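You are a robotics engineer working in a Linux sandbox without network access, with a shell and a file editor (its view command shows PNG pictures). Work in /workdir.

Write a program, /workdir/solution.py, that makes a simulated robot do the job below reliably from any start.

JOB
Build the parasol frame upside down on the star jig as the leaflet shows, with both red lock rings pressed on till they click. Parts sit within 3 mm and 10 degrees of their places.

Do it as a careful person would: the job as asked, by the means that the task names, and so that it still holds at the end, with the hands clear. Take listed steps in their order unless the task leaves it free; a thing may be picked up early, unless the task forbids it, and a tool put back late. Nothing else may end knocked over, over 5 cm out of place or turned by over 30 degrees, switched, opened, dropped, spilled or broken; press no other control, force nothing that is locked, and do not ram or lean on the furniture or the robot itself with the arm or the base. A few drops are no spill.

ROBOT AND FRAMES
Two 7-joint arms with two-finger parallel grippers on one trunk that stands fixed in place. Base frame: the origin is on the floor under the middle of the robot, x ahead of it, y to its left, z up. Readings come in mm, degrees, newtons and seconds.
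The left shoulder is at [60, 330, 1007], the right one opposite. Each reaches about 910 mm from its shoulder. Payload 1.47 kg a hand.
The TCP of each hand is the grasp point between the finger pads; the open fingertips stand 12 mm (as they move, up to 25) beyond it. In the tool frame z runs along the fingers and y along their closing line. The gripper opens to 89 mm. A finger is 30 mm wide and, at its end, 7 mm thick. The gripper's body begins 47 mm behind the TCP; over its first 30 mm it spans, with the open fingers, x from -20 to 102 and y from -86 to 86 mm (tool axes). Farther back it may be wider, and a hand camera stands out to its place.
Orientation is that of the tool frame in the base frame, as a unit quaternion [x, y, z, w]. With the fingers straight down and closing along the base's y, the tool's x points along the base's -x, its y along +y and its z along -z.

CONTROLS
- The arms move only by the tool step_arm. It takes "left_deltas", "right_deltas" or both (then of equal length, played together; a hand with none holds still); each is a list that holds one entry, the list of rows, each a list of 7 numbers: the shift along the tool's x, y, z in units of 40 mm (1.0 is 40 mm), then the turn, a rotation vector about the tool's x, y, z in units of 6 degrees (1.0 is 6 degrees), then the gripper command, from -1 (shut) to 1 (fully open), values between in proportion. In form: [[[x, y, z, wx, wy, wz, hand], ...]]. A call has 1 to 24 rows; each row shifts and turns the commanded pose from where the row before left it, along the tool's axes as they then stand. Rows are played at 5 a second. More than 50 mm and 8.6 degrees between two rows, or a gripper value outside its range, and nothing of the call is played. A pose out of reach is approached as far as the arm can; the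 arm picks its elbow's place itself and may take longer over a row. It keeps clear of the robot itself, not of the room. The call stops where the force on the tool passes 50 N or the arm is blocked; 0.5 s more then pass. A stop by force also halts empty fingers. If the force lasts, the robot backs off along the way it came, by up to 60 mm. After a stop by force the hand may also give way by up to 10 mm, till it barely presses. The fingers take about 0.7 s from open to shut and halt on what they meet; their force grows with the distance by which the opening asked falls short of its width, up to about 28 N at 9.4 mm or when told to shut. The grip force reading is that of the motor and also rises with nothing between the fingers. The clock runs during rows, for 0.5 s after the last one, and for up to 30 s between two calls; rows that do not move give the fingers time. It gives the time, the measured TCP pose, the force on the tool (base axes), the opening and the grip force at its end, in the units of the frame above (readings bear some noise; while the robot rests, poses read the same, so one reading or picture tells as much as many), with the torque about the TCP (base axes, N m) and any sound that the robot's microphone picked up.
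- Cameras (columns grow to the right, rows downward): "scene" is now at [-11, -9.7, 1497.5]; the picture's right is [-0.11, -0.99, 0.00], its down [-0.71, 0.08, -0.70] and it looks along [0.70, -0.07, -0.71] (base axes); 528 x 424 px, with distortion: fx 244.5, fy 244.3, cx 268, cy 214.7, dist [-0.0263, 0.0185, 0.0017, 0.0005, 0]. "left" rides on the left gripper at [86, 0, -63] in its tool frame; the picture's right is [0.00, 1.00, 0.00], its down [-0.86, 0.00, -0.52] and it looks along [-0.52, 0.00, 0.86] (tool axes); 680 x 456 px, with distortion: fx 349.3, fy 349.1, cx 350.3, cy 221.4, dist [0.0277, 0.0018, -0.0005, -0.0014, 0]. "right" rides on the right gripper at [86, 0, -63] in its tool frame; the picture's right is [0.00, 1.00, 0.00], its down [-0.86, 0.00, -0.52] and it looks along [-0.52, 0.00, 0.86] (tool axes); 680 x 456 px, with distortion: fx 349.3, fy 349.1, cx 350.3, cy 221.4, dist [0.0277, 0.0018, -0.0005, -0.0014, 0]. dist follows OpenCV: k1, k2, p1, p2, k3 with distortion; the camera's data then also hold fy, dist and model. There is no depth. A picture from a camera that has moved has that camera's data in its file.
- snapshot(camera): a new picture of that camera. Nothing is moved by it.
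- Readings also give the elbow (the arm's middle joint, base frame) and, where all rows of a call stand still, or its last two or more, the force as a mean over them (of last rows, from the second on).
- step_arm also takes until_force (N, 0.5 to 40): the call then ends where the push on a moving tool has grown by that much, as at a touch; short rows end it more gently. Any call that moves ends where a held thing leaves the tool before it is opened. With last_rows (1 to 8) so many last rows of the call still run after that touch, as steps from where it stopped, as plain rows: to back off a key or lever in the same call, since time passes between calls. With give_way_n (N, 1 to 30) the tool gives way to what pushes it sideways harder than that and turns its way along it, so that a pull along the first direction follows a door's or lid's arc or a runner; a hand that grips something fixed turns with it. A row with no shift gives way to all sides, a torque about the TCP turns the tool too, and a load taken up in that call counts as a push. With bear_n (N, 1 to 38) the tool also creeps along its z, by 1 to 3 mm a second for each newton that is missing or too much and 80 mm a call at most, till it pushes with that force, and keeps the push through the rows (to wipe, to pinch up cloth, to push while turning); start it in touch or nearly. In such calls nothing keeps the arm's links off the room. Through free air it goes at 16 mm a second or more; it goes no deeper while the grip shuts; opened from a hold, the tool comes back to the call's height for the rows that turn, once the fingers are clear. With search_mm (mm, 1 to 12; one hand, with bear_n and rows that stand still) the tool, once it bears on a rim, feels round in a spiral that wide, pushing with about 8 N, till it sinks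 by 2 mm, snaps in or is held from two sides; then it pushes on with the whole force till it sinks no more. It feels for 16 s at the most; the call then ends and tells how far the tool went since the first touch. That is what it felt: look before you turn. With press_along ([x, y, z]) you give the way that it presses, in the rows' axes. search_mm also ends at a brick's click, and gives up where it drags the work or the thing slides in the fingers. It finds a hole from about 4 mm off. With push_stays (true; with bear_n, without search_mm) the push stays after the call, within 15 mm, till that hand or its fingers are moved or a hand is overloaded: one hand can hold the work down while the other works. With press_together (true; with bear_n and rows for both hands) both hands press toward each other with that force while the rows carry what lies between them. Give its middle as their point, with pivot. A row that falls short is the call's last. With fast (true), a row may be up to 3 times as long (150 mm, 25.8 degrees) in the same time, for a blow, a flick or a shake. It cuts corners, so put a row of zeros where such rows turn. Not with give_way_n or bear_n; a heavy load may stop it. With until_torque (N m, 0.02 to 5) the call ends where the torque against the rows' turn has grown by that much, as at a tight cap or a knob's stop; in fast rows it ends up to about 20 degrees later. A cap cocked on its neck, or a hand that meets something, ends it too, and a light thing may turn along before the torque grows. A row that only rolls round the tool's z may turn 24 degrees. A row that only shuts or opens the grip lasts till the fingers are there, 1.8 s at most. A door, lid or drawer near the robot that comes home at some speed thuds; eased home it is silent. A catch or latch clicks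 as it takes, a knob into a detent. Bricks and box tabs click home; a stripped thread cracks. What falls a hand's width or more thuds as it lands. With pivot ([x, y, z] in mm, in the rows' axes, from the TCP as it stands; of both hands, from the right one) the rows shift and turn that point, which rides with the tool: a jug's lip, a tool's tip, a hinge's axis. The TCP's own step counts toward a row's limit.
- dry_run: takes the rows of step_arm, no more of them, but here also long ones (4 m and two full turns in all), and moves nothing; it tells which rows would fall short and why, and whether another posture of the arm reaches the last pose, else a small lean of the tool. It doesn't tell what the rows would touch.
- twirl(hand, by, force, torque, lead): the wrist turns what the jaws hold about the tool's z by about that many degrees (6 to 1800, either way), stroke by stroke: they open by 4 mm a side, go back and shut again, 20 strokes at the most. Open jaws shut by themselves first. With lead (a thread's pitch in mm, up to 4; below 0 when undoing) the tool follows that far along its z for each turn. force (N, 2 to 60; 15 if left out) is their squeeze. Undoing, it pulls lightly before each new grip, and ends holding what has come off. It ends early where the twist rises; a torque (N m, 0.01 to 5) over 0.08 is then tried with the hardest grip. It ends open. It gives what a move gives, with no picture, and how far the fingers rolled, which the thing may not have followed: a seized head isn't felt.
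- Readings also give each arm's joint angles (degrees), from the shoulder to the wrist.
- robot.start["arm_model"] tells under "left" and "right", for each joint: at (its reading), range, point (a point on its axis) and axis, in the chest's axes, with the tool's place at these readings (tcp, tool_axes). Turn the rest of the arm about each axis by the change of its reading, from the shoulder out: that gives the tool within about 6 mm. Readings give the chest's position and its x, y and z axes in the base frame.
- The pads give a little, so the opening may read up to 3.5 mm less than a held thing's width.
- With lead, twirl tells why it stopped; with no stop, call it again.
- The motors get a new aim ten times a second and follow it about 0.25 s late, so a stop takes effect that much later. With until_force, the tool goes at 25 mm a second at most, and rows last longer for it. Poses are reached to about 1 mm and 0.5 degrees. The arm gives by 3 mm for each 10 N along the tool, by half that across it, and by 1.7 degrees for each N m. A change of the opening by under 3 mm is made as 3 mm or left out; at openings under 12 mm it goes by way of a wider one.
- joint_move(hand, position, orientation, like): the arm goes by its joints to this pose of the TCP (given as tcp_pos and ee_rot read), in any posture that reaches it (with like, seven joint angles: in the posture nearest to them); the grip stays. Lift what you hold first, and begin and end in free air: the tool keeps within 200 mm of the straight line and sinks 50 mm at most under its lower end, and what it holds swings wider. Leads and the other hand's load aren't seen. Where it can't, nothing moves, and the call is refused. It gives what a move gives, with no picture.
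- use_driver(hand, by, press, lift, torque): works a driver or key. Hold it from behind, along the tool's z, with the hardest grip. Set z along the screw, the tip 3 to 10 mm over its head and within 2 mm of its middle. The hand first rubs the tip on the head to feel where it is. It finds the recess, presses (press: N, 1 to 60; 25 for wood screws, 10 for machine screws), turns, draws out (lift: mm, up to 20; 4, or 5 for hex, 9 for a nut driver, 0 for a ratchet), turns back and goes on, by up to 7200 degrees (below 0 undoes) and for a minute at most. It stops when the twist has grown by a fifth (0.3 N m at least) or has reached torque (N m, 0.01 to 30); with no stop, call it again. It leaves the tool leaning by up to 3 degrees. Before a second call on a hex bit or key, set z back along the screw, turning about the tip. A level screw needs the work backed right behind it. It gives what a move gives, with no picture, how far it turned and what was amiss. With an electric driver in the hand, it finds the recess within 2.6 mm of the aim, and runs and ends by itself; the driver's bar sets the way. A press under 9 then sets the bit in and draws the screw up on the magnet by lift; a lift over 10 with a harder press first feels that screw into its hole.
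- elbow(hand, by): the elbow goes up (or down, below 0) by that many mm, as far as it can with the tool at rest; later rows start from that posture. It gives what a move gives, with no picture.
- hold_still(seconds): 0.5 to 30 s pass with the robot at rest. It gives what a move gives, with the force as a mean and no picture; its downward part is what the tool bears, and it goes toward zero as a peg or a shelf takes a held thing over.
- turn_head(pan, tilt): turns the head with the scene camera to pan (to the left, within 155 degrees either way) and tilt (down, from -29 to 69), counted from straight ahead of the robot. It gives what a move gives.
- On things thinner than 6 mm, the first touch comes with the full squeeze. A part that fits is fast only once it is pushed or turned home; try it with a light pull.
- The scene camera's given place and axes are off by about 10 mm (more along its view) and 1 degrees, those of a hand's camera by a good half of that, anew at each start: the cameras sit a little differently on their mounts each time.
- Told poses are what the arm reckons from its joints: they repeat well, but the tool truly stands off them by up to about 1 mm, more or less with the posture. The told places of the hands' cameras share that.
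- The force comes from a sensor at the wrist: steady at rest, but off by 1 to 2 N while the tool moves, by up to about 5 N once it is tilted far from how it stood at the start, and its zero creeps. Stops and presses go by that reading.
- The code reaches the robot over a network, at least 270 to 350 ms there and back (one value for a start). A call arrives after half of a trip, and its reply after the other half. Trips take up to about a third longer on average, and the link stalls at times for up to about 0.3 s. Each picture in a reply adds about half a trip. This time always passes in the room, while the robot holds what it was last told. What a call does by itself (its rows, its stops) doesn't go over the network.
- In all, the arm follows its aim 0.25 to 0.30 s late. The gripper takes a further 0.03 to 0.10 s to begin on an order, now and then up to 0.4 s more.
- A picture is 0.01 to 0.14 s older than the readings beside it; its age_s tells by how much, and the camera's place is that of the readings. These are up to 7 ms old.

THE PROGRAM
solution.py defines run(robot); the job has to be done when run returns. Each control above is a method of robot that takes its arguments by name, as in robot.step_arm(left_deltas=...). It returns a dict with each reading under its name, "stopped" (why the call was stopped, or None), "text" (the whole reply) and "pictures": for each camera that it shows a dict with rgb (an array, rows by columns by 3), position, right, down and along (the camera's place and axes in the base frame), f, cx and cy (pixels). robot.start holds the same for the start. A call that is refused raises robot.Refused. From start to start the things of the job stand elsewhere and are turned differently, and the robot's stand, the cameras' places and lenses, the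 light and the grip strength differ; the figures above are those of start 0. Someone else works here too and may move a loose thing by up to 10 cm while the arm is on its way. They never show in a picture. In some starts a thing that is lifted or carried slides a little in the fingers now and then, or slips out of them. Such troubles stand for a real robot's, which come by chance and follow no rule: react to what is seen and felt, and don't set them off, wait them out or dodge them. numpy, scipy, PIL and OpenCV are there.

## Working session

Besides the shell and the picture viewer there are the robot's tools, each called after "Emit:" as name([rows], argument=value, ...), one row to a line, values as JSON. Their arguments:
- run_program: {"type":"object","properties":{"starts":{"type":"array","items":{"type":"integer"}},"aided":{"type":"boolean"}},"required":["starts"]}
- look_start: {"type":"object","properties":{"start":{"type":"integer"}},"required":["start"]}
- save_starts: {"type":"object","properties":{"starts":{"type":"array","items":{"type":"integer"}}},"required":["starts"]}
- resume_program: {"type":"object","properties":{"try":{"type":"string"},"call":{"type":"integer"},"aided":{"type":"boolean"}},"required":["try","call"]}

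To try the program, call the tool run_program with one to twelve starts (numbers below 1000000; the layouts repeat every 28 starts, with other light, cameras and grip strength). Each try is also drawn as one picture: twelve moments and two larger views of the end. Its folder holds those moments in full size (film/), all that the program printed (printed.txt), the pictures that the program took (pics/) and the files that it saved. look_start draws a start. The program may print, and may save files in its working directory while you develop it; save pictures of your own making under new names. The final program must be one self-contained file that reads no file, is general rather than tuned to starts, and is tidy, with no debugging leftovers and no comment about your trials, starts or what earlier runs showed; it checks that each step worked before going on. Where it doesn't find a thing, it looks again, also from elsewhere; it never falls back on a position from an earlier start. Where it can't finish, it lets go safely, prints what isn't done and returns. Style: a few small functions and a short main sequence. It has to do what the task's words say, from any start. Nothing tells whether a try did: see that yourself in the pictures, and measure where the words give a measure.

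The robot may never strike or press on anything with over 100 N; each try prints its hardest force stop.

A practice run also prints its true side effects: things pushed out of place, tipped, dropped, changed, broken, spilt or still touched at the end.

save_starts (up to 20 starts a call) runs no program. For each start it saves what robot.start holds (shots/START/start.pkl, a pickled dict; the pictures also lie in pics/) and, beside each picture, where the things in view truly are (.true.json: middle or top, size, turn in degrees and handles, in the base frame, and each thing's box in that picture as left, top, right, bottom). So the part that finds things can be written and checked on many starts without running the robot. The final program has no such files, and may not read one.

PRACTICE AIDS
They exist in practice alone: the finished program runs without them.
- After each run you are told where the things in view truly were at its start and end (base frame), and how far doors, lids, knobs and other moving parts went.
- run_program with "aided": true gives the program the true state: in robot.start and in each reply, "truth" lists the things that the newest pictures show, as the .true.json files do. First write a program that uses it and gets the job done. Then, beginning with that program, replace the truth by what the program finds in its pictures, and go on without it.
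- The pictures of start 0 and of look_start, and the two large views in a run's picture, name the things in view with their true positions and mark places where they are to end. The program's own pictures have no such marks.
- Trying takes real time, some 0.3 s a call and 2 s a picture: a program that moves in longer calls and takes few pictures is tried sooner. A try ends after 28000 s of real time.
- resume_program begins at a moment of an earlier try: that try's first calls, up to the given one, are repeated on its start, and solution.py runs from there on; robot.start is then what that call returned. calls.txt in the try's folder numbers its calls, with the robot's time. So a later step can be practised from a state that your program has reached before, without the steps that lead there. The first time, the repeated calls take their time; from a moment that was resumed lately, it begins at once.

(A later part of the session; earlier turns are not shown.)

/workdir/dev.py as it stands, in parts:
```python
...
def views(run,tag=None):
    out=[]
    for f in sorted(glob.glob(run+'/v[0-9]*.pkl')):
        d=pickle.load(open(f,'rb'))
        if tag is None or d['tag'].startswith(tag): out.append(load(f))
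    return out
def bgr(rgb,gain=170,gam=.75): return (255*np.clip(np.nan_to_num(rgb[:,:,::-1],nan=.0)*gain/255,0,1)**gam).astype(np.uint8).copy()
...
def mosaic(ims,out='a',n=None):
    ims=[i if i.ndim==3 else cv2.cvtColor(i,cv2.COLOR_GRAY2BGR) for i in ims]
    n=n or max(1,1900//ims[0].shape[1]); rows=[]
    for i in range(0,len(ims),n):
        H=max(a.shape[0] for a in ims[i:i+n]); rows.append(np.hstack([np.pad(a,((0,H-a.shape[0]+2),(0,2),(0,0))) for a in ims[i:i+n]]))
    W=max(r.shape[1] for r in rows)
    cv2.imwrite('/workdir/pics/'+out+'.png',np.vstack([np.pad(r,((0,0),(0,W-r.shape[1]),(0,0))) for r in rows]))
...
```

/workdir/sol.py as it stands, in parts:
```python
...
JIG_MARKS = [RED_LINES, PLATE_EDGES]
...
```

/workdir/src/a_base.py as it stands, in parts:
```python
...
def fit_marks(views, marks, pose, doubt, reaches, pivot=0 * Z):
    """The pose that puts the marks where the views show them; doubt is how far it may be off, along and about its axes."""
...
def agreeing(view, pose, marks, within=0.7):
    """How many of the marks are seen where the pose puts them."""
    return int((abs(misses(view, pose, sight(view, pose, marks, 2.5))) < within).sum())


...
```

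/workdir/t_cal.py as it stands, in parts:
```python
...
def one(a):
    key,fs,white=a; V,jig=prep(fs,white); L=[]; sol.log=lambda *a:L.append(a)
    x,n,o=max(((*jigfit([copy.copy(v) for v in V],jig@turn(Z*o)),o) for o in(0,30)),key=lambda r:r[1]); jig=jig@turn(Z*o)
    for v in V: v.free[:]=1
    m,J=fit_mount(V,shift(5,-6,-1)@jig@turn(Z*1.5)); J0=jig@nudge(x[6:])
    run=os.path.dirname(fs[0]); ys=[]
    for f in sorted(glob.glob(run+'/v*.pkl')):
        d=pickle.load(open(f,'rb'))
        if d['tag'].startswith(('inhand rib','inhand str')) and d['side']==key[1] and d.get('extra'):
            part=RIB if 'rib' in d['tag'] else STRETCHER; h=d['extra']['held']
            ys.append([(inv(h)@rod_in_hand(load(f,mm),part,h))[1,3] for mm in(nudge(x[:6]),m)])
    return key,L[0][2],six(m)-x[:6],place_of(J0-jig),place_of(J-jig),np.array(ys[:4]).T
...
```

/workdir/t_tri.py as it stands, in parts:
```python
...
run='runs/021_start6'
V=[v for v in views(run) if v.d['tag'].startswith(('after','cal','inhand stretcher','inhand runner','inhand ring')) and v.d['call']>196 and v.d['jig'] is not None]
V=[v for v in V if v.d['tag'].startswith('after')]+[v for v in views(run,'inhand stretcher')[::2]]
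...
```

```bash
cd /workdir; cat src/a_base.py
```

```text
"""Builds the parasol frame upside down on the star jig.

Lengths are in mm and angles in degrees. A pose is a 4 x 4 matrix in the base frame.
"""
import contextlib
import itertools

import cv2
import numpy as np
from scipy.optimize import least_squares
from scipy.spatial.transform import Rotation

SHOULDERS = {"left": np.array([60, 330, 1007.0]), "right": np.array([60, -330, 1007.0])}
STRETCH = 642                   # the farthest that the wrist gets from the shoulder
OPEN = 89                       # the widest opening of the fingers
CLEAR = 925                     # height of the TCP at which a hand clears the work
LOWEST = 855                    # the lowest that the TCP goes for a look
X, Y, Z = np.eye(3)


class Trouble(Exception):
    """A step did not work."""


# ---------------------------------------------------------------- poses

def shift(*by):
    pose = np.eye(4)
    pose[:3, 3] = np.hstack(by)
    return pose


def turn(vector):
    pose = np.eye(4)
    pose[:3, :3] = cv2.Rodrigues(np.radians(vector, dtype=float))[0]
    return pose


def nudge(six):
    """A shift and a rotation vector as one pose."""
    return shift(six[:3]) @ turn(six[3:])


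def inv(pose):
    return np.linalg.inv(pose)


def carry(pose, points):
    return np.asarray(points, float) @ pose[:3, :3].T + pose[:3, 3]


def place_of(pose):
    return pose[:3, 3].copy()


def rotation_of(pose):
    return Rotation.from_matrix(pose[:3, :3]).as_rotvec(degrees=True)


def length(vector):
    return np.linalg.norm(vector, axis=-1)


def unit(vector):
    return vector / (length(vector)[..., None] + 1e-9)


def bearing(vector):
    return np.degrees(np.arctan2(vector[1], vector[0]))


def heading(yaw):
    return np.stack([np.cos(np.radians(yaw)), np.sin(np.radians(yaw)), 0 * yaw], -1)


def wrap(angle, period=360):
    return (angle + period / 2) % period - period / 2


def tilt_of(pose):
    return np.degrees(np.arccos(np.clip(pose[2, 2], -1, 1)))


def levelled(pose, height):
    return shift(pose[:2, 3], height) @ turn(Z * bearing(pose[:, 0]))


def hand(yaw, pitch=0, roll=0):
    """The tool with its camera's side towards yaw, and its fingers leaning that way by pitch."""
    return turn(Z * yaw) @ turn(Y * -pitch) @ turn(X * (roll + 180))


def lean_and_yaw(pose):
    """Splits a tool's pose so that it is turn(lean) @ hand(yaw)."""
    axis = np.cross(-Z, pose[:3, 2])
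    lean = unit(axis) * (180 - tilt_of(pose))
    return lean, bearing((turn(-lean) @ pose)[:, 0])


# ---------------------------------------------------------------- pictures

CAMERA = shift(86.1, 0, -63.3) @ turn(Z * 90) @ turn(X * -31.15)       # about where a hand's camera is, in the tool's frame


def finger_tip(opening):
    """How far the fingertips stand beyond the TCP."""
    return np.interp(opening, [36, 60, OPEN], [24.4, 20, 11.5])


def blur(image, sigma):
    return cv2.GaussianBlur(image, (0, 0), sigma)


class View:
    """A picture from a hand's camera, in colours relative to the jig's plate.

    told is the camera's pose as the robot gives it, and camera its true pose.
    """

    def __init__(self, picture, arm):
        self.told = shift(picture["position"])
        axes = np.column_stack([picture["right"], picture["down"], picture["along"]])
        self.told[:3, :3] = Rotation.from_matrix(axes).as_matrix()
        self.camera = self.told @ arm.mount
        self.focus = np.array([picture["f"], picture["fy"]])
        self.centre = np.array([picture["cx"], picture["cy"]])
        self.lens = picture["dist"]
        self.tool, self.reading = self.told @ inv(arm.camera), arm.pose
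        self.rgb = (picture["rgb"] / arm.white).astype(np.float32)
        self.free = np.ones(self.rgb.shape[:2], np.uint8)
        tip, half = finger_tip(arm.opening), arm.opening / 2
        outline = [(-0.7, tip), (8, tip), (14.5, tip - 8), (-0.7, -35), (27, -35)]
        for side in (-1, 1):
            self.hide(carry(self.tool, [(x, side * (half + y), z + 0.7) for x in (-16, 16) for y, z in outline]))

    def pixels(self, points, camera=None):
        seen = carry(inv(self.camera if camera is None else camera), points)
        x, y = np.moveaxis(np.clip(seen[..., :2] / np.maximum(seen[..., 2:], 1), -3, 3), -1, 0)
        k1, k2, p1, p2, k3 = self.lens
        r2 = x * x + y * y
        k = 1 + r2 * (k1 + r2 * (k2 + r2 * k3))
        bent = [x * k + 2 * p1 * x * y + p2 * (r2 + 2 * x * x), y * k + 2 * p2 * x * y + p1 * (r2 + 2 * y * y)]
        return np.stack(bent, -1) * self.focus + self.centre

    def hide(self, corners):
        """Leaves out the part of the picture that a convex body covers."""
        cv2.fillConvexPoly(self.free, cv2.convexHull(np.rint(self.pixels(corners)).astype(np.int32)), 0)

    def colours(self, pixels):
        """The colours at a table of pixels; NaN where nothing is seen."""
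        pixels = pixels.astype(np.float32)
        rgb = cv2.remap(self.rgb, pixels, None, cv2.INTER_LINEAR, borderMode=cv2.BORDER_REPLICATE)
        rgb[cv2.remap(self.free, pixels, None, cv2.INTER_NEAREST) == 0] = np.nan
        return rgb

    def plan(self, middle, half, step):
        """The picture laid on the level square about middle, and the place of each of its cells."""
        ticks = np.arange(-half, half + step / 2, step)
        places = middle + ticks[:, None, None] * Y + ticks[None, :, None] * X
        return self.colours(self.pixels(places)), places


def brightness(rgb):
    return rgb.mean(-1)


def darkness(rgb):
    return -brightness(rgb)


def dimness(rgb):
    """Darkness to which the red lines do not add."""
    return -rgb[..., 0]


def redness(rgb):
    return (rgb[..., 0] - rgb[..., 1]) / (brightness(rgb) + 0.06)


def greenness(rgb):
    return (rgb[..., 1] - (rgb[..., 0] + rgb[..., 2]) / 2) / (brightness(rgb) + 0.06)


def warmth(rgb):
    return (rgb[..., 0] - rgb[..., 2]) / (brightness(rgb) + 0.06)


def purple(rgb):
    """Red and blue together: high on the grey plate, low on the green table."""
    return (rgb[..., 0] + rgb[..., 2]) / 2


# ---------------------------------------------------------------- arms

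class Arm:
    """One arm with its gripper and camera. aim is the pose that it was last told."""

    def __init__(self, robot, side):
        self.robot, self.side, self.shoulder = robot, side, SHOULDERS[side]
        self.outward = np.sign(self.shoulder[1])
        self.camera, self.mount, self.white, self.jig = CAMERA, np.eye(4), np.full(3, 170.0), None
        self.read(robot.start)
        self.aim, self.grip, self.heard = self.pose, OPEN, ""
        self.racked, self.rack_at, self.grasps, self.taken_at, self.lost_at, self.hub_yaw = [], [], [], None, None, 0

    def read(self, reply):
        self.pose = shift(reply[self.side + "_tcp_pos"])
        self.pose[:3, :3] = Rotation.from_quat(reply[self.side + "_ee_rot"]).as_matrix()
        self.opening = reply[self.side + "_width"]
        self.force = np.array(reply[self.side + "_ft_force"])
        self.joints = np.array(reply[self.side + "_joint angles"])

    def azimuth(self, place):
        return bearing(place - self.shoulder)

    def stretch(self, pose):
        """How far from the shoulder the wrist has to be for this pose."""
        arm = carry(pose, -247 * Z) - self.shoulder
        along = arm @ pose[:3, 2]
        return np.hypot(length(arm - along * pose[:3, 2]) - 76, along)

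    def strain(self, pose):
        """0 for an easy pose, 1 at the limit of the arm: stretched, folded up, or with the wrist wound up."""
        wrist = carry(pose, -247 * Z)
        folded = (400 - min(length((wrist - self.shoulder)[:2]), length((place_of(pose) - self.shoulder)[:2]) + 40)) / 165
        wound = (abs(wrap(lean_and_yaw(pose)[1] - self.azimuth(wrist))) - 120) / 100
        return max(0, (self.stretch(pose) - 560) / (STRETCH - 560), folded, wound)

    def rows(self, poses):
        steps = [inv(a) @ b for a, b in zip([self.aim] + poses, poses)]
        return [[*map(float, np.r_[place_of(s) / 40, rotation_of(s) / 6, 2 * self.grip / OPEN - 1])] for s in steps]

    def play(self, poses, **options):
        """Goes through the poses. Returns whether it got to the last one."""
        for first in range(0, len(poses), 24):
            batch = poses[first:first + 24]
            reply = self.robot.step_arm(**{self.side + "_deltas": [self.rows(batch)]}, **options)
            self.read(reply)
            self.heard += reply["text"]
            self.aim, lag = batch[-1], inv(batch[-1]) @ self.pose
            if self.grip == 0 and self.opening < 0.8:
                self.aim, self.lost_at = self.pose, place_of(self.pose)
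                raise Trouble("the fingers are empty")
            if reply["stopped"] or length(self.force) < 4 and (length(place_of(lag)) > 8 or length(rotation_of(lag)) > 3):
                self.aim = self.pose
                return False
            if length(self.force) < 1.5:
                self.aim = self.aim @ nudge(0.25 * np.r_[place_of(lag), rotation_of(lag)])
        return True

    def route(self, origin, goal, step):
        """Poses on the straight way to the goal, with a turn that keeps the wrist within its range."""
        (lean, yaw), (new_lean, new_yaw) = lean_and_yaw(origin), lean_and_yaw(goal)
        start, end = place_of(origin), place_of(goal)
        spin = wrap(new_yaw - yaw)
        if abs(spin) > 30:
            yaw_by_wrist = self.azimuth(place_of(self.pose)) + self.outward * self.joints[6]
            yaw = yaw_by_wrist + wrap(yaw - yaw_by_wrist)
            spin = self.azimuth(end) + wrap(new_yaw - self.azimuth(end)) - yaw
        count = max(length(end - start) / step, np.hypot(spin, length(new_lean - lean)) / 7)
        shares = np.cumsum([0.5] + [1] * int(count) + [0.6, 0.2]) if count > 0.02 else np.ones(1)
        return [shift(start + s * (end - start)) @ turn(lean + s * (new_lean - lean)) @ hand(yaw + s * spin)
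                for s in shares / shares[-1]]

    def reach(self, *goals, step=45):
        poses = []
        for goal in goals:
            poses += self.route(poses[-1] if poses else self.aim, goal, step)
        return self.play(poses + poses[-1:])

    def go(self, *goals, step=45):
        if not self.reach(*goals, step=step):
            raise Trouble(f"the {self.side} arm did not get to {place_of(goals[-1]).round()}")

    def aloft(self, pose, height=CLEAR):
        """The pose raised clear of the work, and drawn in if that is out of reach."""
        pose = shift(Z * max(height - pose[2, 3], 0)) @ pose
        while self.stretch(pose) > STRETCH:
            pose = shift(-5 * heading(self.azimuth(place_of(pose)))) @ pose
        return pose

    def flipped(self):
        """Whether the shoulder or the wrist has turned over, towards the limits of its joints."""
        return (abs(self.joints[[0, 2, 4]]) > [120, 100, 165]).any() or abs(self.joints[4]) > 90 and self.joints[5] < 0

    def unwind(self, goal):
        """Goes by the joints to the arm's plain posture, if there is a way: well above the goal, or else on the way to it."""
        azimuth = self.azimuth(place_of(goal))
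        halfway = shift(self.shoulder + 420 * heading(azimuth)) @ hand(azimuth)
        if not self.reach(self.aloft(self.aim, CLEAR + 70)):
            self.reach(halfway)
        for pose in (self.aloft(goal, CLEAR + 70), halfway):
            like = self.outward * np.array([-azimuth, 0, 0, 0, 0, 0, wrap(lean_and_yaw(pose)[1] - azimuth)]) + [0, 0, 0, 100, 0, 70, 0]
            with contextlib.suppress(self.robot.Refused):
                self.read(self.robot.joint_move(hand=self.side, position=place_of(pose).tolist(), like=like.tolist(),
                                                orientation=Rotation.from_matrix(pose[:3, :3]).as_quat().tolist()))
                self.aim = pose
                return
            log('REFUSED unwind')

    def travel(self, goal):
        """Goes up, over and down to the goal."""
        if self.flipped() or not self.reach(self.aloft(self.aim), self.aloft(goal)) or self.flipped():
            self.unwind(goal)
            self.go(self.aloft(goal))
        if length(place_of(goal - self.aim)) > 2:
            self.go(goal)

    def lift(self, by, step=20):
        self.go(shift(Z * by) @ self.aim, step=step)

    def feel(self, goal, force, step=2.0):
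        """Moves straight on to the goal, without turning. Returns how far short a touch stopped it."""
        start, way = self.aim, place_of(goal) - place_of(self.aim)
        shares = np.linspace(0, 1, int(length(way) / step) + 2)[1:]
        done = self.play([shift(share * way) @ start for share in shares], until_force=force)
        return 0 if done else length(place_of(goal) - place_of(self.aim))

    def settle(self, goal, point):
        """Goes to the goal, and corrects the aim till this point of the tool is where the goal puts it."""
        self.go(goal, step=10)
        for _ in range(2):
            miss = (carry(goal, point) - carry(self.pose, point)) * [1, 1, 0]
            if not 0.35 < length(miss) < 2.5:
                break
            self.play([shift(miss) @ self.aim] * 3)

    def fingers(self, opening):
        self.grip = opening
        self.play([self.aim] * 2)

    def look(self):
        return View(self.robot.snapshot(camera=self.side)["pictures"][self.side], self)

    def viewpoint(self, target, distance, twist=0, lean=31):
        """A pose in reach with the camera aimed at the target; lean 31 without twist looks straight down."""
        back = shift(-carry(CAMERA, distance * Z))
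        for more, swing in sorted(itertools.product(range(0, 40, 4), range(-120, 121, 15)), key=lambda c: c[0] + abs(c[1])):
            yaw = self.azimuth(target) + swing
            pose = shift(target) @ turn(heading(yaw - 90) * (lean + more)) @ hand(yaw + twist) @ back
            pose = shift(max(LOWEST - pose[2, 3], 0) * unit(place_of(pose @ CAMERA) - target)) @ pose
            if self.strain(pose) < 0.9:
                return pose
        raise Trouble(f"the {self.side} camera cannot get to see {target.round()}")

    def look_at(self, target, distance, twist=0, lean=31):
        self.grip = OPEN
        self.travel(self.viewpoint(target, distance, twist, lean))
        return self.look()

    def park(self):
        self.travel(shift(400, 500 * self.outward, 1020) @ hand(0))


# ---------------------------------------------------------------- fitting lines and edges

class Marks:
    """Points on a line or an edge of a model.

    The shade, a function of the colours, is higher on a line of this width than beside it;
    without a width it falls along `across`, over an edge.
    """

    def __init__(self, points, along, across, shade, least, width=0, run=1.5):
        self.points, self.along, self.across = (a.reshape(-1, 3) for a in np.broadcast_arrays(points, along, across))
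        self.shade, self.least, self.width, self.run = shade, least, width, run

    def seek(self, view, pose, reach):
        """Finds the marks within reach of where the pose puts them: (points, pixels, normals per mm)."""
        at, along, across = (view.pixels(carry(pose, self.points + d)) for d in (0, self.along, self.across))
        along, across = along - at, across - at
        normal = unit(along)[:, ::-1] * [1, -1]
        normal *= np.where((normal * across).sum(1) < 0, -1, 1)[:, None]
        scale = view.focus[0] / length(carry(pose, self.points) - place_of(view.camera))
        wing = np.hypot(0.9 * self.width * scale, 2.5) if self.width else np.full(len(at), 1.3)
        ticks = np.linspace(-1, 1, 2 * int(2 * reach * np.median(scale)) + 9)
        offsets = ticks * reach * scale[:, None]

        def shade_at(by):
            spots = at[:, None] + normal[:, None] * (offsets + by[:, None])[..., None]
            return self.shade(np.mean([view.colours(spots + k * self.run * along[:, None]) for k in (-1, -0.3, 0.3, 1)], 0))

        before, after = shade_at(-wing), shade_at(wing)
        if self.width:
            middle = (shade_at(-wing / 4) + shade_at(wing / 4)) / 2
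            score = middle - np.maximum(before, after)
        else:
            score = before - after
        score = np.nan_to_num(score, nan=-9)
        top = score.argmax(1)[:, None]
        peak = np.take_along_axis(score, top, 1)
        near = abs(offsets - np.take_along_axis(offsets, top, 1)) < wing[:, None] + 0.5
        weight = np.clip(score - peak / 2, 0, None) * near + 1e-9
        found = at + normal * ((weight * offsets).sum(1) / weight.sum(1))[:, None]
        good = (peak[:, 0] > self.least) & ~(near & (score == -9)).any(1) & (abs(ticks[top[:, 0]]) < 1)
        return self.points[good], found[good], (normal / scale[:, None])[good]


def misses(view, pose, sighting, camera=None):
    """How far, in mm, the pose puts marks from where they were seen."""
    points, pixels, normals = sighting
    return ((view.pixels(carry(pose, points), camera) - pixels) * normals).sum(1)


def sight(view, pose, marks, reach):
    return [np.concatenate(column) for column in zip(*(m.seek(view, pose, reach) for m in marks))]


def fit_marks(views, marks, pose, doubt, reaches, pivot=0 * Z):
    """The pose that puts the marks where the views show them; doubt is how far it may be off, along and about its axes."""
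    def moved(six):
        return pose @ shift(pivot) @ nudge(six * doubt) @ shift(-pivot)

    def errors(six):
        return np.concatenate([misses(view, moved(six), sighting) for view, sighting in seen] + [0.1 * six])

    six = np.zeros(6)
    for reach in reaches:
        seen = [(view, sight(view, moved(six), marks, reach)) for view in views]
        six = least_squares(errors, six, loss="soft_l1" if reach > 3 else "cauchy", f_scale=0.3, max_nfev=15).x
    return moved(six)


def agreeing(view, pose, marks, within=0.7):
    """How many of the marks are seen where the pose puts them."""
    return int((abs(misses(view, pose, sight(view, pose, marks, 2.5))) < within).sum())


# ---------------------------------------------------------------- the jig

# The jig's frame lies in the middle of its plate's top, with x along a red line.
TABLE, BOARD = -5.6, 3.4        # heights in that frame
SPOKES = heading(60.0 * np.arange(6))[:, None]
SIDES = heading(30 + 60.0 * np.arange(6))[:, None]
RED_LINES = Marks(SPOKES * np.arange(28, 130, 5)[:, None], SPOKES, np.cross(Z, SPOKES), redness, 0.05, width=1)
PLATE_EDGES = Marks(140.2 * SIDES + np.cross(Z, SIDES) * np.arange(-55, 56, 10)[:, None],
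                    np.cross(Z, SIDES), SIDES, purple, 0.08)
JIG_MARKS = [RED_LINES, PLATE_EDGES]


def hexagon(yaw, step):
    """+1 on the plate and -1 on a band about it."""
    ticks = np.arange(-190, 191, step)
    cells = ticks[:, None, None] * Y + ticks[None, :, None] * X
    out = (cells @ heading(yaw + 30 + 60.0 * np.arange(6)).T).max(-1)
    inside, band = (out < 138) & (out > 100), (out > 142) & (out < 162)
    return (inside / inside.sum() - band / band.sum()).astype(np.float32)


def spot_jig(view, level):
    """The jig's rough pose, from the grey hexagon on the green table."""
    rgb, places = view.plan(np.r_[view.camera[:2, 3], level], 480, 4)
    grey = np.nan_to_num(np.min([2 - 16 * greenness(rgb), 4 - 10 * warmth(rgb), 8 * brightness(rgb) - 3], 0).clip(-1, 1))
    scores = np.array([cv2.filter2D(grey, -1, hexagon(yaw, 4), borderType=cv2.BORDER_CONSTANT) for yaw in range(0, 60, 3)])
    best = np.unravel_index(scores.argmax(), scores.shape)
    if scores[best] < 0.9:
        raise Trouble("the jig is not in view")
    return shift(places[best[1:]]) @ turn(Z * 3 * best[0])


def sight_jig(arm, view):
    """The jig's pose as this view has it. The jig is loose, so the arm keeps track of it."""
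    jig = fit_marks([view], JIG_MARKS, arm.jig, [4, 4, 2, 0.3, 0.3, 1], (9, 4, 2))
    if agreeing(view, jig, JIG_MARKS) < 30:
        raise Trouble("the jig is not where it was")
    arm.jig = levelled(jig, arm.jig[2, 3])
    return jig


def finger_edges(side):
    """The outline of an open finger, in the tool's frame."""
    edges = (([(15, y, 10.5) for y in (47, 48.5, 50)], Y, Z), ([(x, 44.4, 10) for x in range(-10, 11, 5)], X, Z),
             ([(-13.85, 44.4, z) for z in range(-14, 7, 5)], Z, -X), ([(15, 52.5, z) for z in (0, 4, 8)], Z, side * Y))
    return [Marks(np.multiply(points, [1, side, 1]), along, across, darkness, 0.1) for points, along, across in edges]


FINGERS = finger_edges(-1) + finger_edges(1)


def spot_fingers(views):
    """Roughly how far the camera is off its told place, by where the dark fingers stand in all of the views."""
    light = blur(np.max([brightness(view.rgb) for view in views], 0).clip(0, 0.5), 3)
    offsets = np.array(list(itertools.product(range(-18, 19, 2), repeat=3)), float)
    points, across = (np.concatenate(column) for column in zip(*((marks.points, marks.across) for marks in FINGERS)))

    def light_beside(side):
        seen = carry(inv(views[0].told) @ views[0].tool, points + side * across) - offsets[:, None]
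        return cv2.remap(light, views[0].pixels(seen, np.eye(4)).astype(np.float32), None, cv2.INTER_LINEAR, borderMode=cv2.BORDER_REPLICATE)

    return offsets[(light_beside(1) - light_beside(-1)).sum(1).argmax()]


def fit_mount(views, jig):
    """How the camera is off its told pose and how the jig lies, so that the jig and the fingers are where the views show them."""
    def errors(x):
        return np.concatenate([misses(view, pose, sighting, view.told @ nudge(x[:6])) for view, *sightings in seen
                               for pose, sighting in zip((jig @ nudge(x[6:]), view.tool), sightings)] + [0.3 * x / doubt])

    x, doubt = np.r_[spot_fingers(views), np.zeros(9)], np.array([5, 5, 8, 1, 1, 1, 20, 20, 10, 0.1, 0.1, 5])
    log('fingers', x[:3])
    for reach in (24, 12, 5, 2):
        for view in views:
            view.camera = view.told @ nudge(x[:6])
        seen = [(view, sight(view, jig @ nudge(x[6:]), JIG_MARKS, reach), sight(view, view.tool, FINGERS, min(reach, 3))) for view in views]
        x = least_squares(errors, x, loss="soft_l1", f_scale=0.4, max_nfev=30).x
    return nudge(x[:6]), jig @ nudge(x[6:])


def calibrate(arm, jig):
    """Finds how the camera sits on the hand, its white, and the jig's pose, from several looks at the jig."""
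    arm.robot.tag = "cal"  # dev
    views = [arm.look_at(place_of(jig), *how) for how in ((290, -75, 12), (240, -10, 55), (300, 0, 8), (290, 75, 12))]
    camera = shift(np.mean([place_of(inv(view.reading) @ view.told - CAMERA) for view in views], 0)) @ CAMERA
    plate = carry(jig, SIDES * np.arange(40, 120, 10)[:, None])
    white = np.nanmedian([view.colours(view.pixels(plate)) for view in views], axis=(0, 1, 2))
    for view in views:
        view.rgb, view.tool, view.free[:] = view.rgb / white, view.told @ inv(camera), 1
    mount, jig = fit_mount(views, jig)
    log('cal', six(mount), sum(agreeing(view, jig, JIG_MARKS) for view in views), sum(agreeing(view, view.tool, FINGERS) for view in views), place_of(jig), place_of(camera - CAMERA))
    if sum(agreeing(view, jig, JIG_MARKS) for view in views) < 300 or sum(agreeing(view, view.tool, FINGERS) for view in views) < 50:
        raise Trouble("the jig's lines or the fingers are not seen well enough")
    arm.camera, arm.mount, arm.white, arm.jig = camera, mount, arm.white * white, levelled(jig, jig[2, 3])


def find_jig(arm):
    """Finds the jig and calibrates the camera on it. A jig that was known keeps the numbers of its spokes."""
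    for x, y in ((560, 0), (560, 200), (560, -200), (400, 0), (700, 0)):
        with contextlib.suppress(Trouble):
            arm.robot.tag = "over"  # dev
            jig = spot_jig(arm.look_at(np.array([x, y, 745.0]), 430), 745)
            if arm.jig is not None:
                jig = jig @ turn(Z * 60 * round(bearing((inv(jig) @ arm.jig)[:, 0]) / 60))
            return calibrate(arm, jig)
    raise Trouble("the jig was not found")
```

```bash
cd /workdir; grep -c TROUBLE runs/051_*/log.txt; grep -h TROUBLE runs/051_*/log.txt; grep -B6 -h "SKIP" runs/053_start12/log.txt | cut -c1-170 | head -60; ls runs/053_start12 | head -50; cat dev.py
```

```text
runs/051_start105/log.txt:0
runs/051_start57/log.txt:0
runs/051_start61/log.txt:2
runs/051_start62/log.txt:0
runs/051_start63/log.txt:0
runs/051_start64/log.txt:1
runs/051_start69/log.txt:0
runs/051_start74/log.txt:3
runs/051_start79/log.txt:0
runs/051_start80/log.txt:0
runs/051_start82/log.txt:2
runs/051_start83/log.txt:0
TROUBLE stretcher it has moved
TROUBLE stretcher it has moved
TROUBLE ring the fingers are empty
TROUBLE rib its place is out of reach
TROUBLE rib its place is out of reach
TROUBLE rib its place is out of reach
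TROUBLE stretcher it has moved
TROUBLE stretcher it has moved
#93 step_arm left n=7 {'until_force': 3} t=210.3 [597.0, 286.6, 799.4] F [0.4, -0.1, -0.4] w 15.2 gf 0.0 j [24, 21, -15, 134, 25, 2, -14]  
#94 step_arm left n=2  t=211.8 [597.1, 286.3, 799.4] F [0.2, -0.1, -0.4] w 2.2 gf 24.6 j [24, 21, -15, 134, 25, 2, -14]  
#95 look v022 left shut rib 5
#96 step_arm left n=7  t=214.9 [597.6, 286.8, 859.7] F [0.1, -0.2, -0.6] w 2.2 gf 24.5 j [36, 12, -29, 134, 14, 11, -5]  
#97 step_arm left n=14  t=218.6 [637.3, -4.2, 924.6] F [0.3, -0.6, -0.5] w 2.2 gf 24.6 j [28, 24, 8, 119, 30, -16, -27]  
#98 look v023 left high rib 5
SKIP the jig is not where it was
--
#110 step_arm left n=7 {'until_force': 3} t=245.2 [596.6, 286.9, 799.9] F [0.5, -0.2, -0.2] w 14.4 gf 0.1 j [17, 21, -6, 137, 27, -8, -16]  
#111 step_arm left n=2  t=246.8 [596.6, 286.9, 799.9] F [0.4, -0.2, -0.1] w 2.2 gf 24.7 j [19, 21, -8, 137, 27, -7, -16]  
#112 look v026 left shut rib 4
#113 step_arm left n=7  t=249.7 [595.9, 287.0, 859.6] F [0.4, 0.0, -0.5] w 2.2 gf 24.5 j [40, 12, -32, 138, 20, 2, -9]  
#114 step_arm left n=24  t=255.4 [563.1, -37.1, 925.2] F [0.1, -0.4, 0.0] w 2.2 gf 24.6 j [38, 26, -20, 107, 86, 64, -125]  
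#115 look v027 left high rib 4
SKIP the jig is not where it was
--
#127 step_arm left n=7 {'until_force': 3} t=284.9 [596.5, 287.0, 798.6] F [0.4, -0.3, -0.4] w 14.4 gf 0.0 j [37, 23, -26, 131, 47, 5, -31]  
#128 step_arm left n=2  t=286.4 [596.4, 286.8, 799.6] F [0.4, -0.1, -0.5] w 2.2 gf 25.1 j [37, 23, -26, 131, 47, 5, -31]  
#129 look v030 left shut rib 1
#130 step_arm left n=7  t=289.3 [596.2, 286.8, 859.2] F [0.3, -0.2, -0.2] w 2.2 gf 24.5 j [55, 16, -47, 133, 32, 13, -18]  
#131 step_arm left n=22  t=294.7 [566.6, 116.6, 924.9] F [0.6, 0.0, -0.3] w 2.2 gf 24.6 j [84, 67, -76, 81, 14, 85, 102]  
#132 look v031 left high rib 1
SKIP the jig is not where it was
--
#145 step_arm left n=2  t=325.2 [596.7, 287.1, 799.8] F [0.7, -0.5, -0.1] w 2.2 gf 24.8 j [38, 23, -27, 131, 46, 6, -30]  
#146 look v034 left shut rib 3
#147 step_arm left n=7  t=328.1 [596.8, 287.4, 858.7] F [0.4, -0.2, -0.6] w 2.2 gf 24.2 j [55, 16, -48, 132, 32, 14, -18]  
#148 step_arm left n=24  t=333.9 [515.8, 62.3, 924.1] F [0.4, -0.3, 0.0] w 2.2 gf 24.1 j [40, 33, -29, 84, 38, 94, -112]  
#149 step_arm left n=8  t=336.4 [492.2, -3.3, 923.9] F [0.2, -0.5, 0.1] w 2.2 gf 23.9 j [31, 45, -16, 68, 45, 107, -138]  
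#150 look v035 left high rib 3
SKIP the jig is not where it was
calls.txt
film
film.png
log.txt
notch.ck
pics
printed.txt
solution.py
v000.pkl
v000.png
v001.pkl
v001.png
v002.pkl
v002.png
v003.pkl
v003.png
v004.pkl
v004.png
v005.pkl
v005.png
v006.pkl
v006.png
v007.pkl
v007.png
v008.pkl
v008.png
v009.pkl
v009.png
v010.pkl
v010.png
v011.pkl
v011.png
v012.pkl
v012.png
v013.pkl
v013.png
v014.pkl
v014.png
v015.pkl
v015.png
v016.pkl
v016.png
v017.pkl
v017.png
v018.pkl
v018.png
v019.pkl
v019.png
v020.pkl
v020.png
"""dev helpers: recording robot, view loading, drawing"""
import sys,pickle,os,time,glob,json
sys.path.insert(0,'/workdir')
import numpy as np, cv2
import sol
from sol import *
np.set_printoptions(precision=2,suppress=True,linewidth=170)
LOG=[]
def log(*a):
    with open('log.txt','a') as f: print(*a,file=f)
class Rec:
    """wraps robot; logs calls"""
    Refused=None; extra=None; tag=''
    def __init__(s,robot): s._r=robot; s.start=robot.start; s.Refused=robot.Refused; s.n=0; s.truth=None; s.last=robot.start; s.npic=0
    def __getattr__(s,name):
        f=getattr(s._r,name)
        def g(**kw):
            r=f(**kw); s.n+=1
            if r.get('truth'): s.truth=r['truth']
            if name not in('snapshot','dry_run'):
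                s.last=r
                h='left' if ('left_deltas' in kw or kw.get('hand')=='left') else 'right'
                rows=kw.get(h+'_deltas',[[]])[0]
                snd=[l for l in r['text'].split('\n') if 'sound' in l.lower() or 'snap' in l.lower() or 'click' in l.lower() or 'thud' in l.lower()]
                log(f"#{s.n} {name} {h} n={len(rows)}",{k:v for k,v in kw.items() if 'deltas' not in k} or '',f"t={r['clock']}",r[h+'_tcp_pos'],'F',r[h+'_ft_force'],'w',r[h+'_width'],'gf',r[h+'_finger_force'],'j',[round(j) for j in r[h+'_joint angles']],(r['stopped'] or '')[:60],snd or '')
            return r
        return g
_look=Arm.look
def look(self):
    r=self.robot.snapshot(camera=self.side); pic=r['pictures'][self.side]
    v=View(pic,self); n=self.robot.npic; self.robot.npic+=1; v.n=n
    tag=getattr(self.robot,'tag','')
    cv2.imwrite(f'v{n:03d}.png',pic['rgb'][:,:,::-1])
    pickle.dump(dict(pic={k:x for k,x in pic.items() if k!='rgb'},side=self.side,camera=self.camera,mount=self.mount,white=self.white,pose=self.pose,opening=self.opening,truth=r.get('truth'),tag=tag,call=self.robot.n,jig=getattr(self,'jig',None),extra=getattr(self.robot,'extra',None)),open(f'v{n:03d}.pkl','wb'))
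    log(f"#{self.robot.n} look v{n:03d} {self.side} {tag}")
    return v
Arm.look=look
class A: pass
def load(f,mount=None,white=None):
    f=f[:-4] if f.endswith(('.pkl','.png')) else f
    d=pickle.load(open(f+'.pkl','rb')); a=A(); a.camera=CAMERA; a.__dict__.update(d)
    if mount is not None: a.mount=mount
    if white is not None: a.white=white
    pic=dict(d['pic']); pic['rgb']=cv2.imread(f+'.png')[:,:,::-1]
    v=View(pic,a); v.d=d; v.raw=pic['rgb']; v.name=f; return v
def views(run,tag=None):
    out=[]
    for f in sorted(glob.glob(run+'/v[0-9]*.pkl')):
        d=pickle.load(open(f,'rb'))
        if tag is None or d['tag'].startswith(tag): out.append(load(f))
    return out
def bgr(rgb,gain=170,gam=.75): return (255*np.clip(np.nan_to_num(rgb[:,:,::-1],nan=.0)*gain/255,0,1)**gam).astype(np.uint8).copy()
def crop(v,P,half=50,sc=3,pts=(),text=''):
    c=np.rint(v.pixels(np.array(P,float))).astype(int); M=np.float32([[sc,0,sc*(half-c[0])],[0,sc,sc*(half-c[1])]])
    im=cv2.warpAffine(bgr(v.rgb),M,(int(2*half*sc),int(2*half*sc)),flags=cv2.INTER_CUBIC)
    for p,col in pts:
        for q in np.reshape(p,(-1,2)): cv2.circle(im,tuple(np.rint((q@M[:,:2].T+M[:,2])*8).astype(int)),6,col,-1,cv2.LINE_AA,3)
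    cv2.putText(im,text,(3,13),0,.42,(0,255,255),1); return im
def mosaic(ims,out='a',n=None):
    ims=[i if i.ndim==3 else cv2.cvtColor(i,cv2.COLOR_GRAY2BGR) for i in ims]
    n=n or max(1,1900//ims[0].shape[1]); rows=[]
    for i in range(0,len(ims),n):
        H=max(a.shape[0] for a in ims[i:i+n]); rows.append(np.hstack([np.pad(a,((0,H-a.shape[0]+2),(0,2),(0,0))) for a in ims[i:i+n]]))
    W=max(r.shape[1] for r in rows)
    cv2.imwrite('/workdir/pics/'+out+'.png',np.vstack([np.pad(r,((0,0),(0,W-r.shape[1]),(0,0))) for r in rows]))
def six(T): return np.r_[place_of(T),rotation_of(T)]
def things(truth,name):
    t=truth['things'] if isinstance(truth,dict) else truth
    return [x for x in t if name in x['name']]
def overlay(v,part,T,text='',W=150,shade=False):
    corner,size,shown,valid=part.patch(v,T); sc=W/size
    g=(np.stack(np.meshgrid(range(W),range(W)),-1)+.5)/sc-.5+corner
    im=bgr(cv2.remap(v.rgb,g.astype(np.float32),None,cv2.INTER_CUBIC),gam=.55)
    if shade: im=cv2.cvtColor(cv2.resize((shown[...,0]*130+shown[...,1]*130+~valid[...,0]*60).clip(0,255).astype(np.uint8),(W,W),interpolation=cv2.INTER_CUBIC),cv2.COLOR_GRAY2BGR)
    f=cv2.resize(part.draw(v,T,corner,size),(W*2,W*2),interpolation=cv2.INTER_LINEAR)
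    if shade<2:
      for o,col in ((f[...,1]>.5,(255,255,0)),(f.sum(2)>.5,(0,255,255))):
        for c in cv2.findContours(o.astype(np.uint8),cv2.RETR_LIST,cv2.CHAIN_APPROX_NONE)[0]: cv2.polylines(im,[c*4],True,col,1,cv2.LINE_AA,3)
    cv2.putText(im,text,(2,11),0,.38,(255,255,255),1); return im
PARTS={'notch':NOTCH,'runner':RUNNER,'ring':RING}
sol.log=log; sol.six=six
def tr(R,name,near=None):
    t=things(R.truth,name) if R.truth else []
    if near is not None and t: t=[min(t,key=lambda t:length(np.array(t['centre'])-near))]
    return [(t['centre'],t['yaw'],t.get('tilt'),t['foot_top_z']) for t in t]
def save(R,name,*arms):
    pickle.dump((R.n,[{k:v for k,v in a.__dict__.items() if k!='robot'} for a in arms]),open(name+'.ck','wb')); log('CHECK',name,R.n)
def restore(R,f,*arms):
    n,ds=pickle.load(open('/workdir/runs/'+f+'.ck','rb')); R.n=n
    for a,d in zip(arms,ds): a.__dict__.update(d)
import traceback
class Dev(Rec):
    """hooks used by the '# dev' lines"""
    first=0; last_step=99; ck=None; skip=()
    def offsets(s,part,spoke): return [(0,0)]
    def prepare(s,todo,L,Rt):
        if s.ck: restore(s,s.ck,L,Rt)
        return [t for i,t in enumerate(todo) if s.first<=i<=s.last_step and i not in s.skip]
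    def done(s,step,L,Rt):
        name,f,a,*r=step
        if f is install:
            part,k=r
            if isinstance(part,Rod):
                S=a.jig@rod_seat(part,k); t=tr(s,part.name,carry(S,part.middle))
                if t: t=t[0]; log('RES',name,carry(inv(a.jig@turn(Z*60*k)),t[0]).round(1),t[3],round(wrap(t[1]-bearing(S[:,0]))),t[2],'hubs',s.hubs())
            else: log('RES',name,tr(s,part.name,carry(a.jig,Z*k)),'hubs',s.hubs())
        if name in('notch','rib 6','locking the notch','runner','stretcher 6'): save(s,name.replace(' ',''),L,Rt)
    def hubs(s):
        if not s.truth or not things(s.truth,'jig'): return
        j=things(s.truth,'jig')[0]
        return [round(wrap(t['yaw']-j['yaw'],60)) for n in('notch','runner') for t in things(s.truth,n) if length(np.array(t['centre'][:2])-j['centre'][:2])<5]
def go(R):
    try: sol.run(R)
    except Exception as e: print('CRASH',repr(e)[:100]); log('CRASH',traceback.format_exc())

def droppy(R,times,seed=0,names=('notch','runner')):
    """lets hubs slip on purpose during the carry"""
    rng=np.random.default_rng(seed); rows0=Arm.rows; R.drops=times
    def rows(self,poses):
        r=rows0(self,poses)
        if R.drops and self.grip==0 and R.tag.split()[0]=='inhand' and R.tag.split()[1] in names and len(r)>6 and self.opening>10 and poses[-1][2,3]>900:
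            k=rng.integers(1,len(r)-3); R.drops-=1; log('DROP',k,len(r),place_of(poses[k]))
            for i in(k,k+1): r[i][6]=2*(self.opening+5)/OPEN-1
        return r
    Arm.rows=rows
    lg=sol.let_go
    def let_go(arm):
        lg(arm); t=R._r.snapshot(camera='scene').get('truth'); R.n+=1
        log('LIES',[(x['name'],x['centre'],x.get('tilt')) for n in names for x in things(t,n)])
    sol.let_go=let_go

def toppler(R,pitches,names=('notch','runner'),seed=0):
    """puts a hub down on its side on purpose instead of threading it"""
    th=sol.thread; left=list(pitches); rng=np.random.default_rng(seed)
    def thread(arm,part,held,height):
        if part.name not in names or not left: return th(arm,part,held,height)
        p=left.pop(0); side=arm.outward
        P=place_of(arm.jig)+rng.uniform([-150,20*side,0][:3] if side>0 else [-150,-190,0],[-40,190,0] if side>0 else [-40,-20,0])
        P[0]=max(P[0],420); P[2]=840
        yaw=arm.azimuth(P)+rng.uniform(-110,110)
        arm.travel(shift(P[:2],930)@hand(yaw,p[0])@turn(Z*p[1])); arm.reach(shift(-Z*40)@arm.aim); arm.fingers(45); arm.lost_at=place_of(arm.aim); arm.lift(50)
    sol.thread=thread
    ex=sol.examine_round
    def examine_round(arm,part,place):
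        r=ex(arm,part,place); log('   TRUE',tr(R,part.name,place), None if r[0] is None else place_of(r[0]@part.middle)); return r
    sol.examine_round=examine_round

def layer(R,times,seed=0,names=('notch','runner'),limit=2):
    """drops a hub, turned over, on bare table or plate instead of threading it; gives up early"""
    th=sol.thread; rng=np.random.default_rng(seed); R.left=times; R.fails=0
    def thread(arm,part,held,height):
        if part.name not in names or not R.left: return th(arm,part,held,height)
        R.left-=1; P=place_of(arm.jig)+[rng.uniform(-150,-110),arm.outward*rng.uniform(130,200),0]; P[0]=max(P[0],400)
        p=rng.uniform(50,75); yaw=arm.azimuth(P)-arm.outward*rng.uniform(20,60)
        arm.travel(shift(P[:2],935)@hand(yaw,p)@turn(Z*179)); arm.reach(shift(-Z*55)@arm.aim); arm.fingers(45); arm.lost_at=place_of(arm.aim); arm.lift(50)
    sol.thread=thread
    ex=sol.examine_round
    def examine_round(arm,part,place):
        r=ex(arm,part,place); log('   TRUE',tr(R,part.name,place), None if r[0] is None else place_of(r[0]@part.middle)); return r
    sol.examine_round=examine_round
    su=sol.set_upright
    def set_upright(arm,pose): R.left=0; return su(arm,pose)
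    sol.set_upright=set_upright
    lg=sol.let_go
    def let_go(arm):
        lg(arm); R.fails+=1
        if R.fails>limit: raise RuntimeError('enough')
    sol.let_go=let_go
```

```bash
cd /workdir; cat > t_high.py <<'E'
from dev import *
ims=[]
for run in sorted(glob.glob('runs/053_*')):
    for v in views(run,'high'):
        j=v.d['jig']; jig=fit_marks([v], JIG_MARKS, j, [4, 4, 2, 0.3, 0.3, 1], (9, 4, 2)); n=agreeing(v,jig,JIG_MARKS)
        if n<40:
            im=bgr(v.rgb); cv2.putText(im,f"{run[5:]} {v.d['tag']} {n}",(5,20),0,.7,(0,255,255),2); ims.append(cv2.resize(im,None,fx=.55,fy=.55))
mosaic(ims[:15],n=5)
ns=[]
for run in sorted(glob.glob('runs/051_*')):
    for v in views(run,'high')+views(run,'inhand rib')+views(run,'inhand stretcher'):
        j=v.d['jig']; jig=fit_marks([v], JIG_MARKS, j, [4, 4, 2, 0.3, 0.3, 1], (9, 4, 2)); n=agreeing(v,jig,JIG_MARKS)
        ns.append((n,run[5:],v.d['tag']))
for x in sorted(ns)[:25]: print(x)
E
python3 t_high.py
```

```text
(40, '051_start74', 'high rib 4')
(46, '051_start74', 'inhand rib 4')
(46, '051_start74', 'inhand rib 4')
(48, '051_start74', 'inhand rib 5')
(49, '051_start63', 'inhand rib 5')
(50, '051_start63', 'inhand rib 4')
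(51, '051_start74', 'high rib 5')
(51, '051_start79', 'inhand rib 4')
(52, '051_start79', 'inhand rib 5')
(52, '051_start80', 'inhand rib 5')
(52, '051_start83', 'inhand rib 5')
(53, '051_start74', 'inhand rib 0')
(54, '051_start79', 'inhand rib 0')
(56, '051_start105', 'inhand rib 5')
(57, '051_start74', 'high rib 0')
(58, '051_start83', 'inhand rib 0')
(59, '051_start79', 'high rib 5')
(59, '051_start80', 'inhand rib 4')
(60, '051_start57', 'inhand rib 2')
(61, '051_start57', 'inhand rib 5')
(61, '051_start63', 'high rib 4')
(62, '051_start63', 'high rib 5')
(63, '051_start57', 'inhand rib 3')
(63, '051_start61', 'inhand rib 0')
(63, '051_start61', 'inhand rib 2')
```

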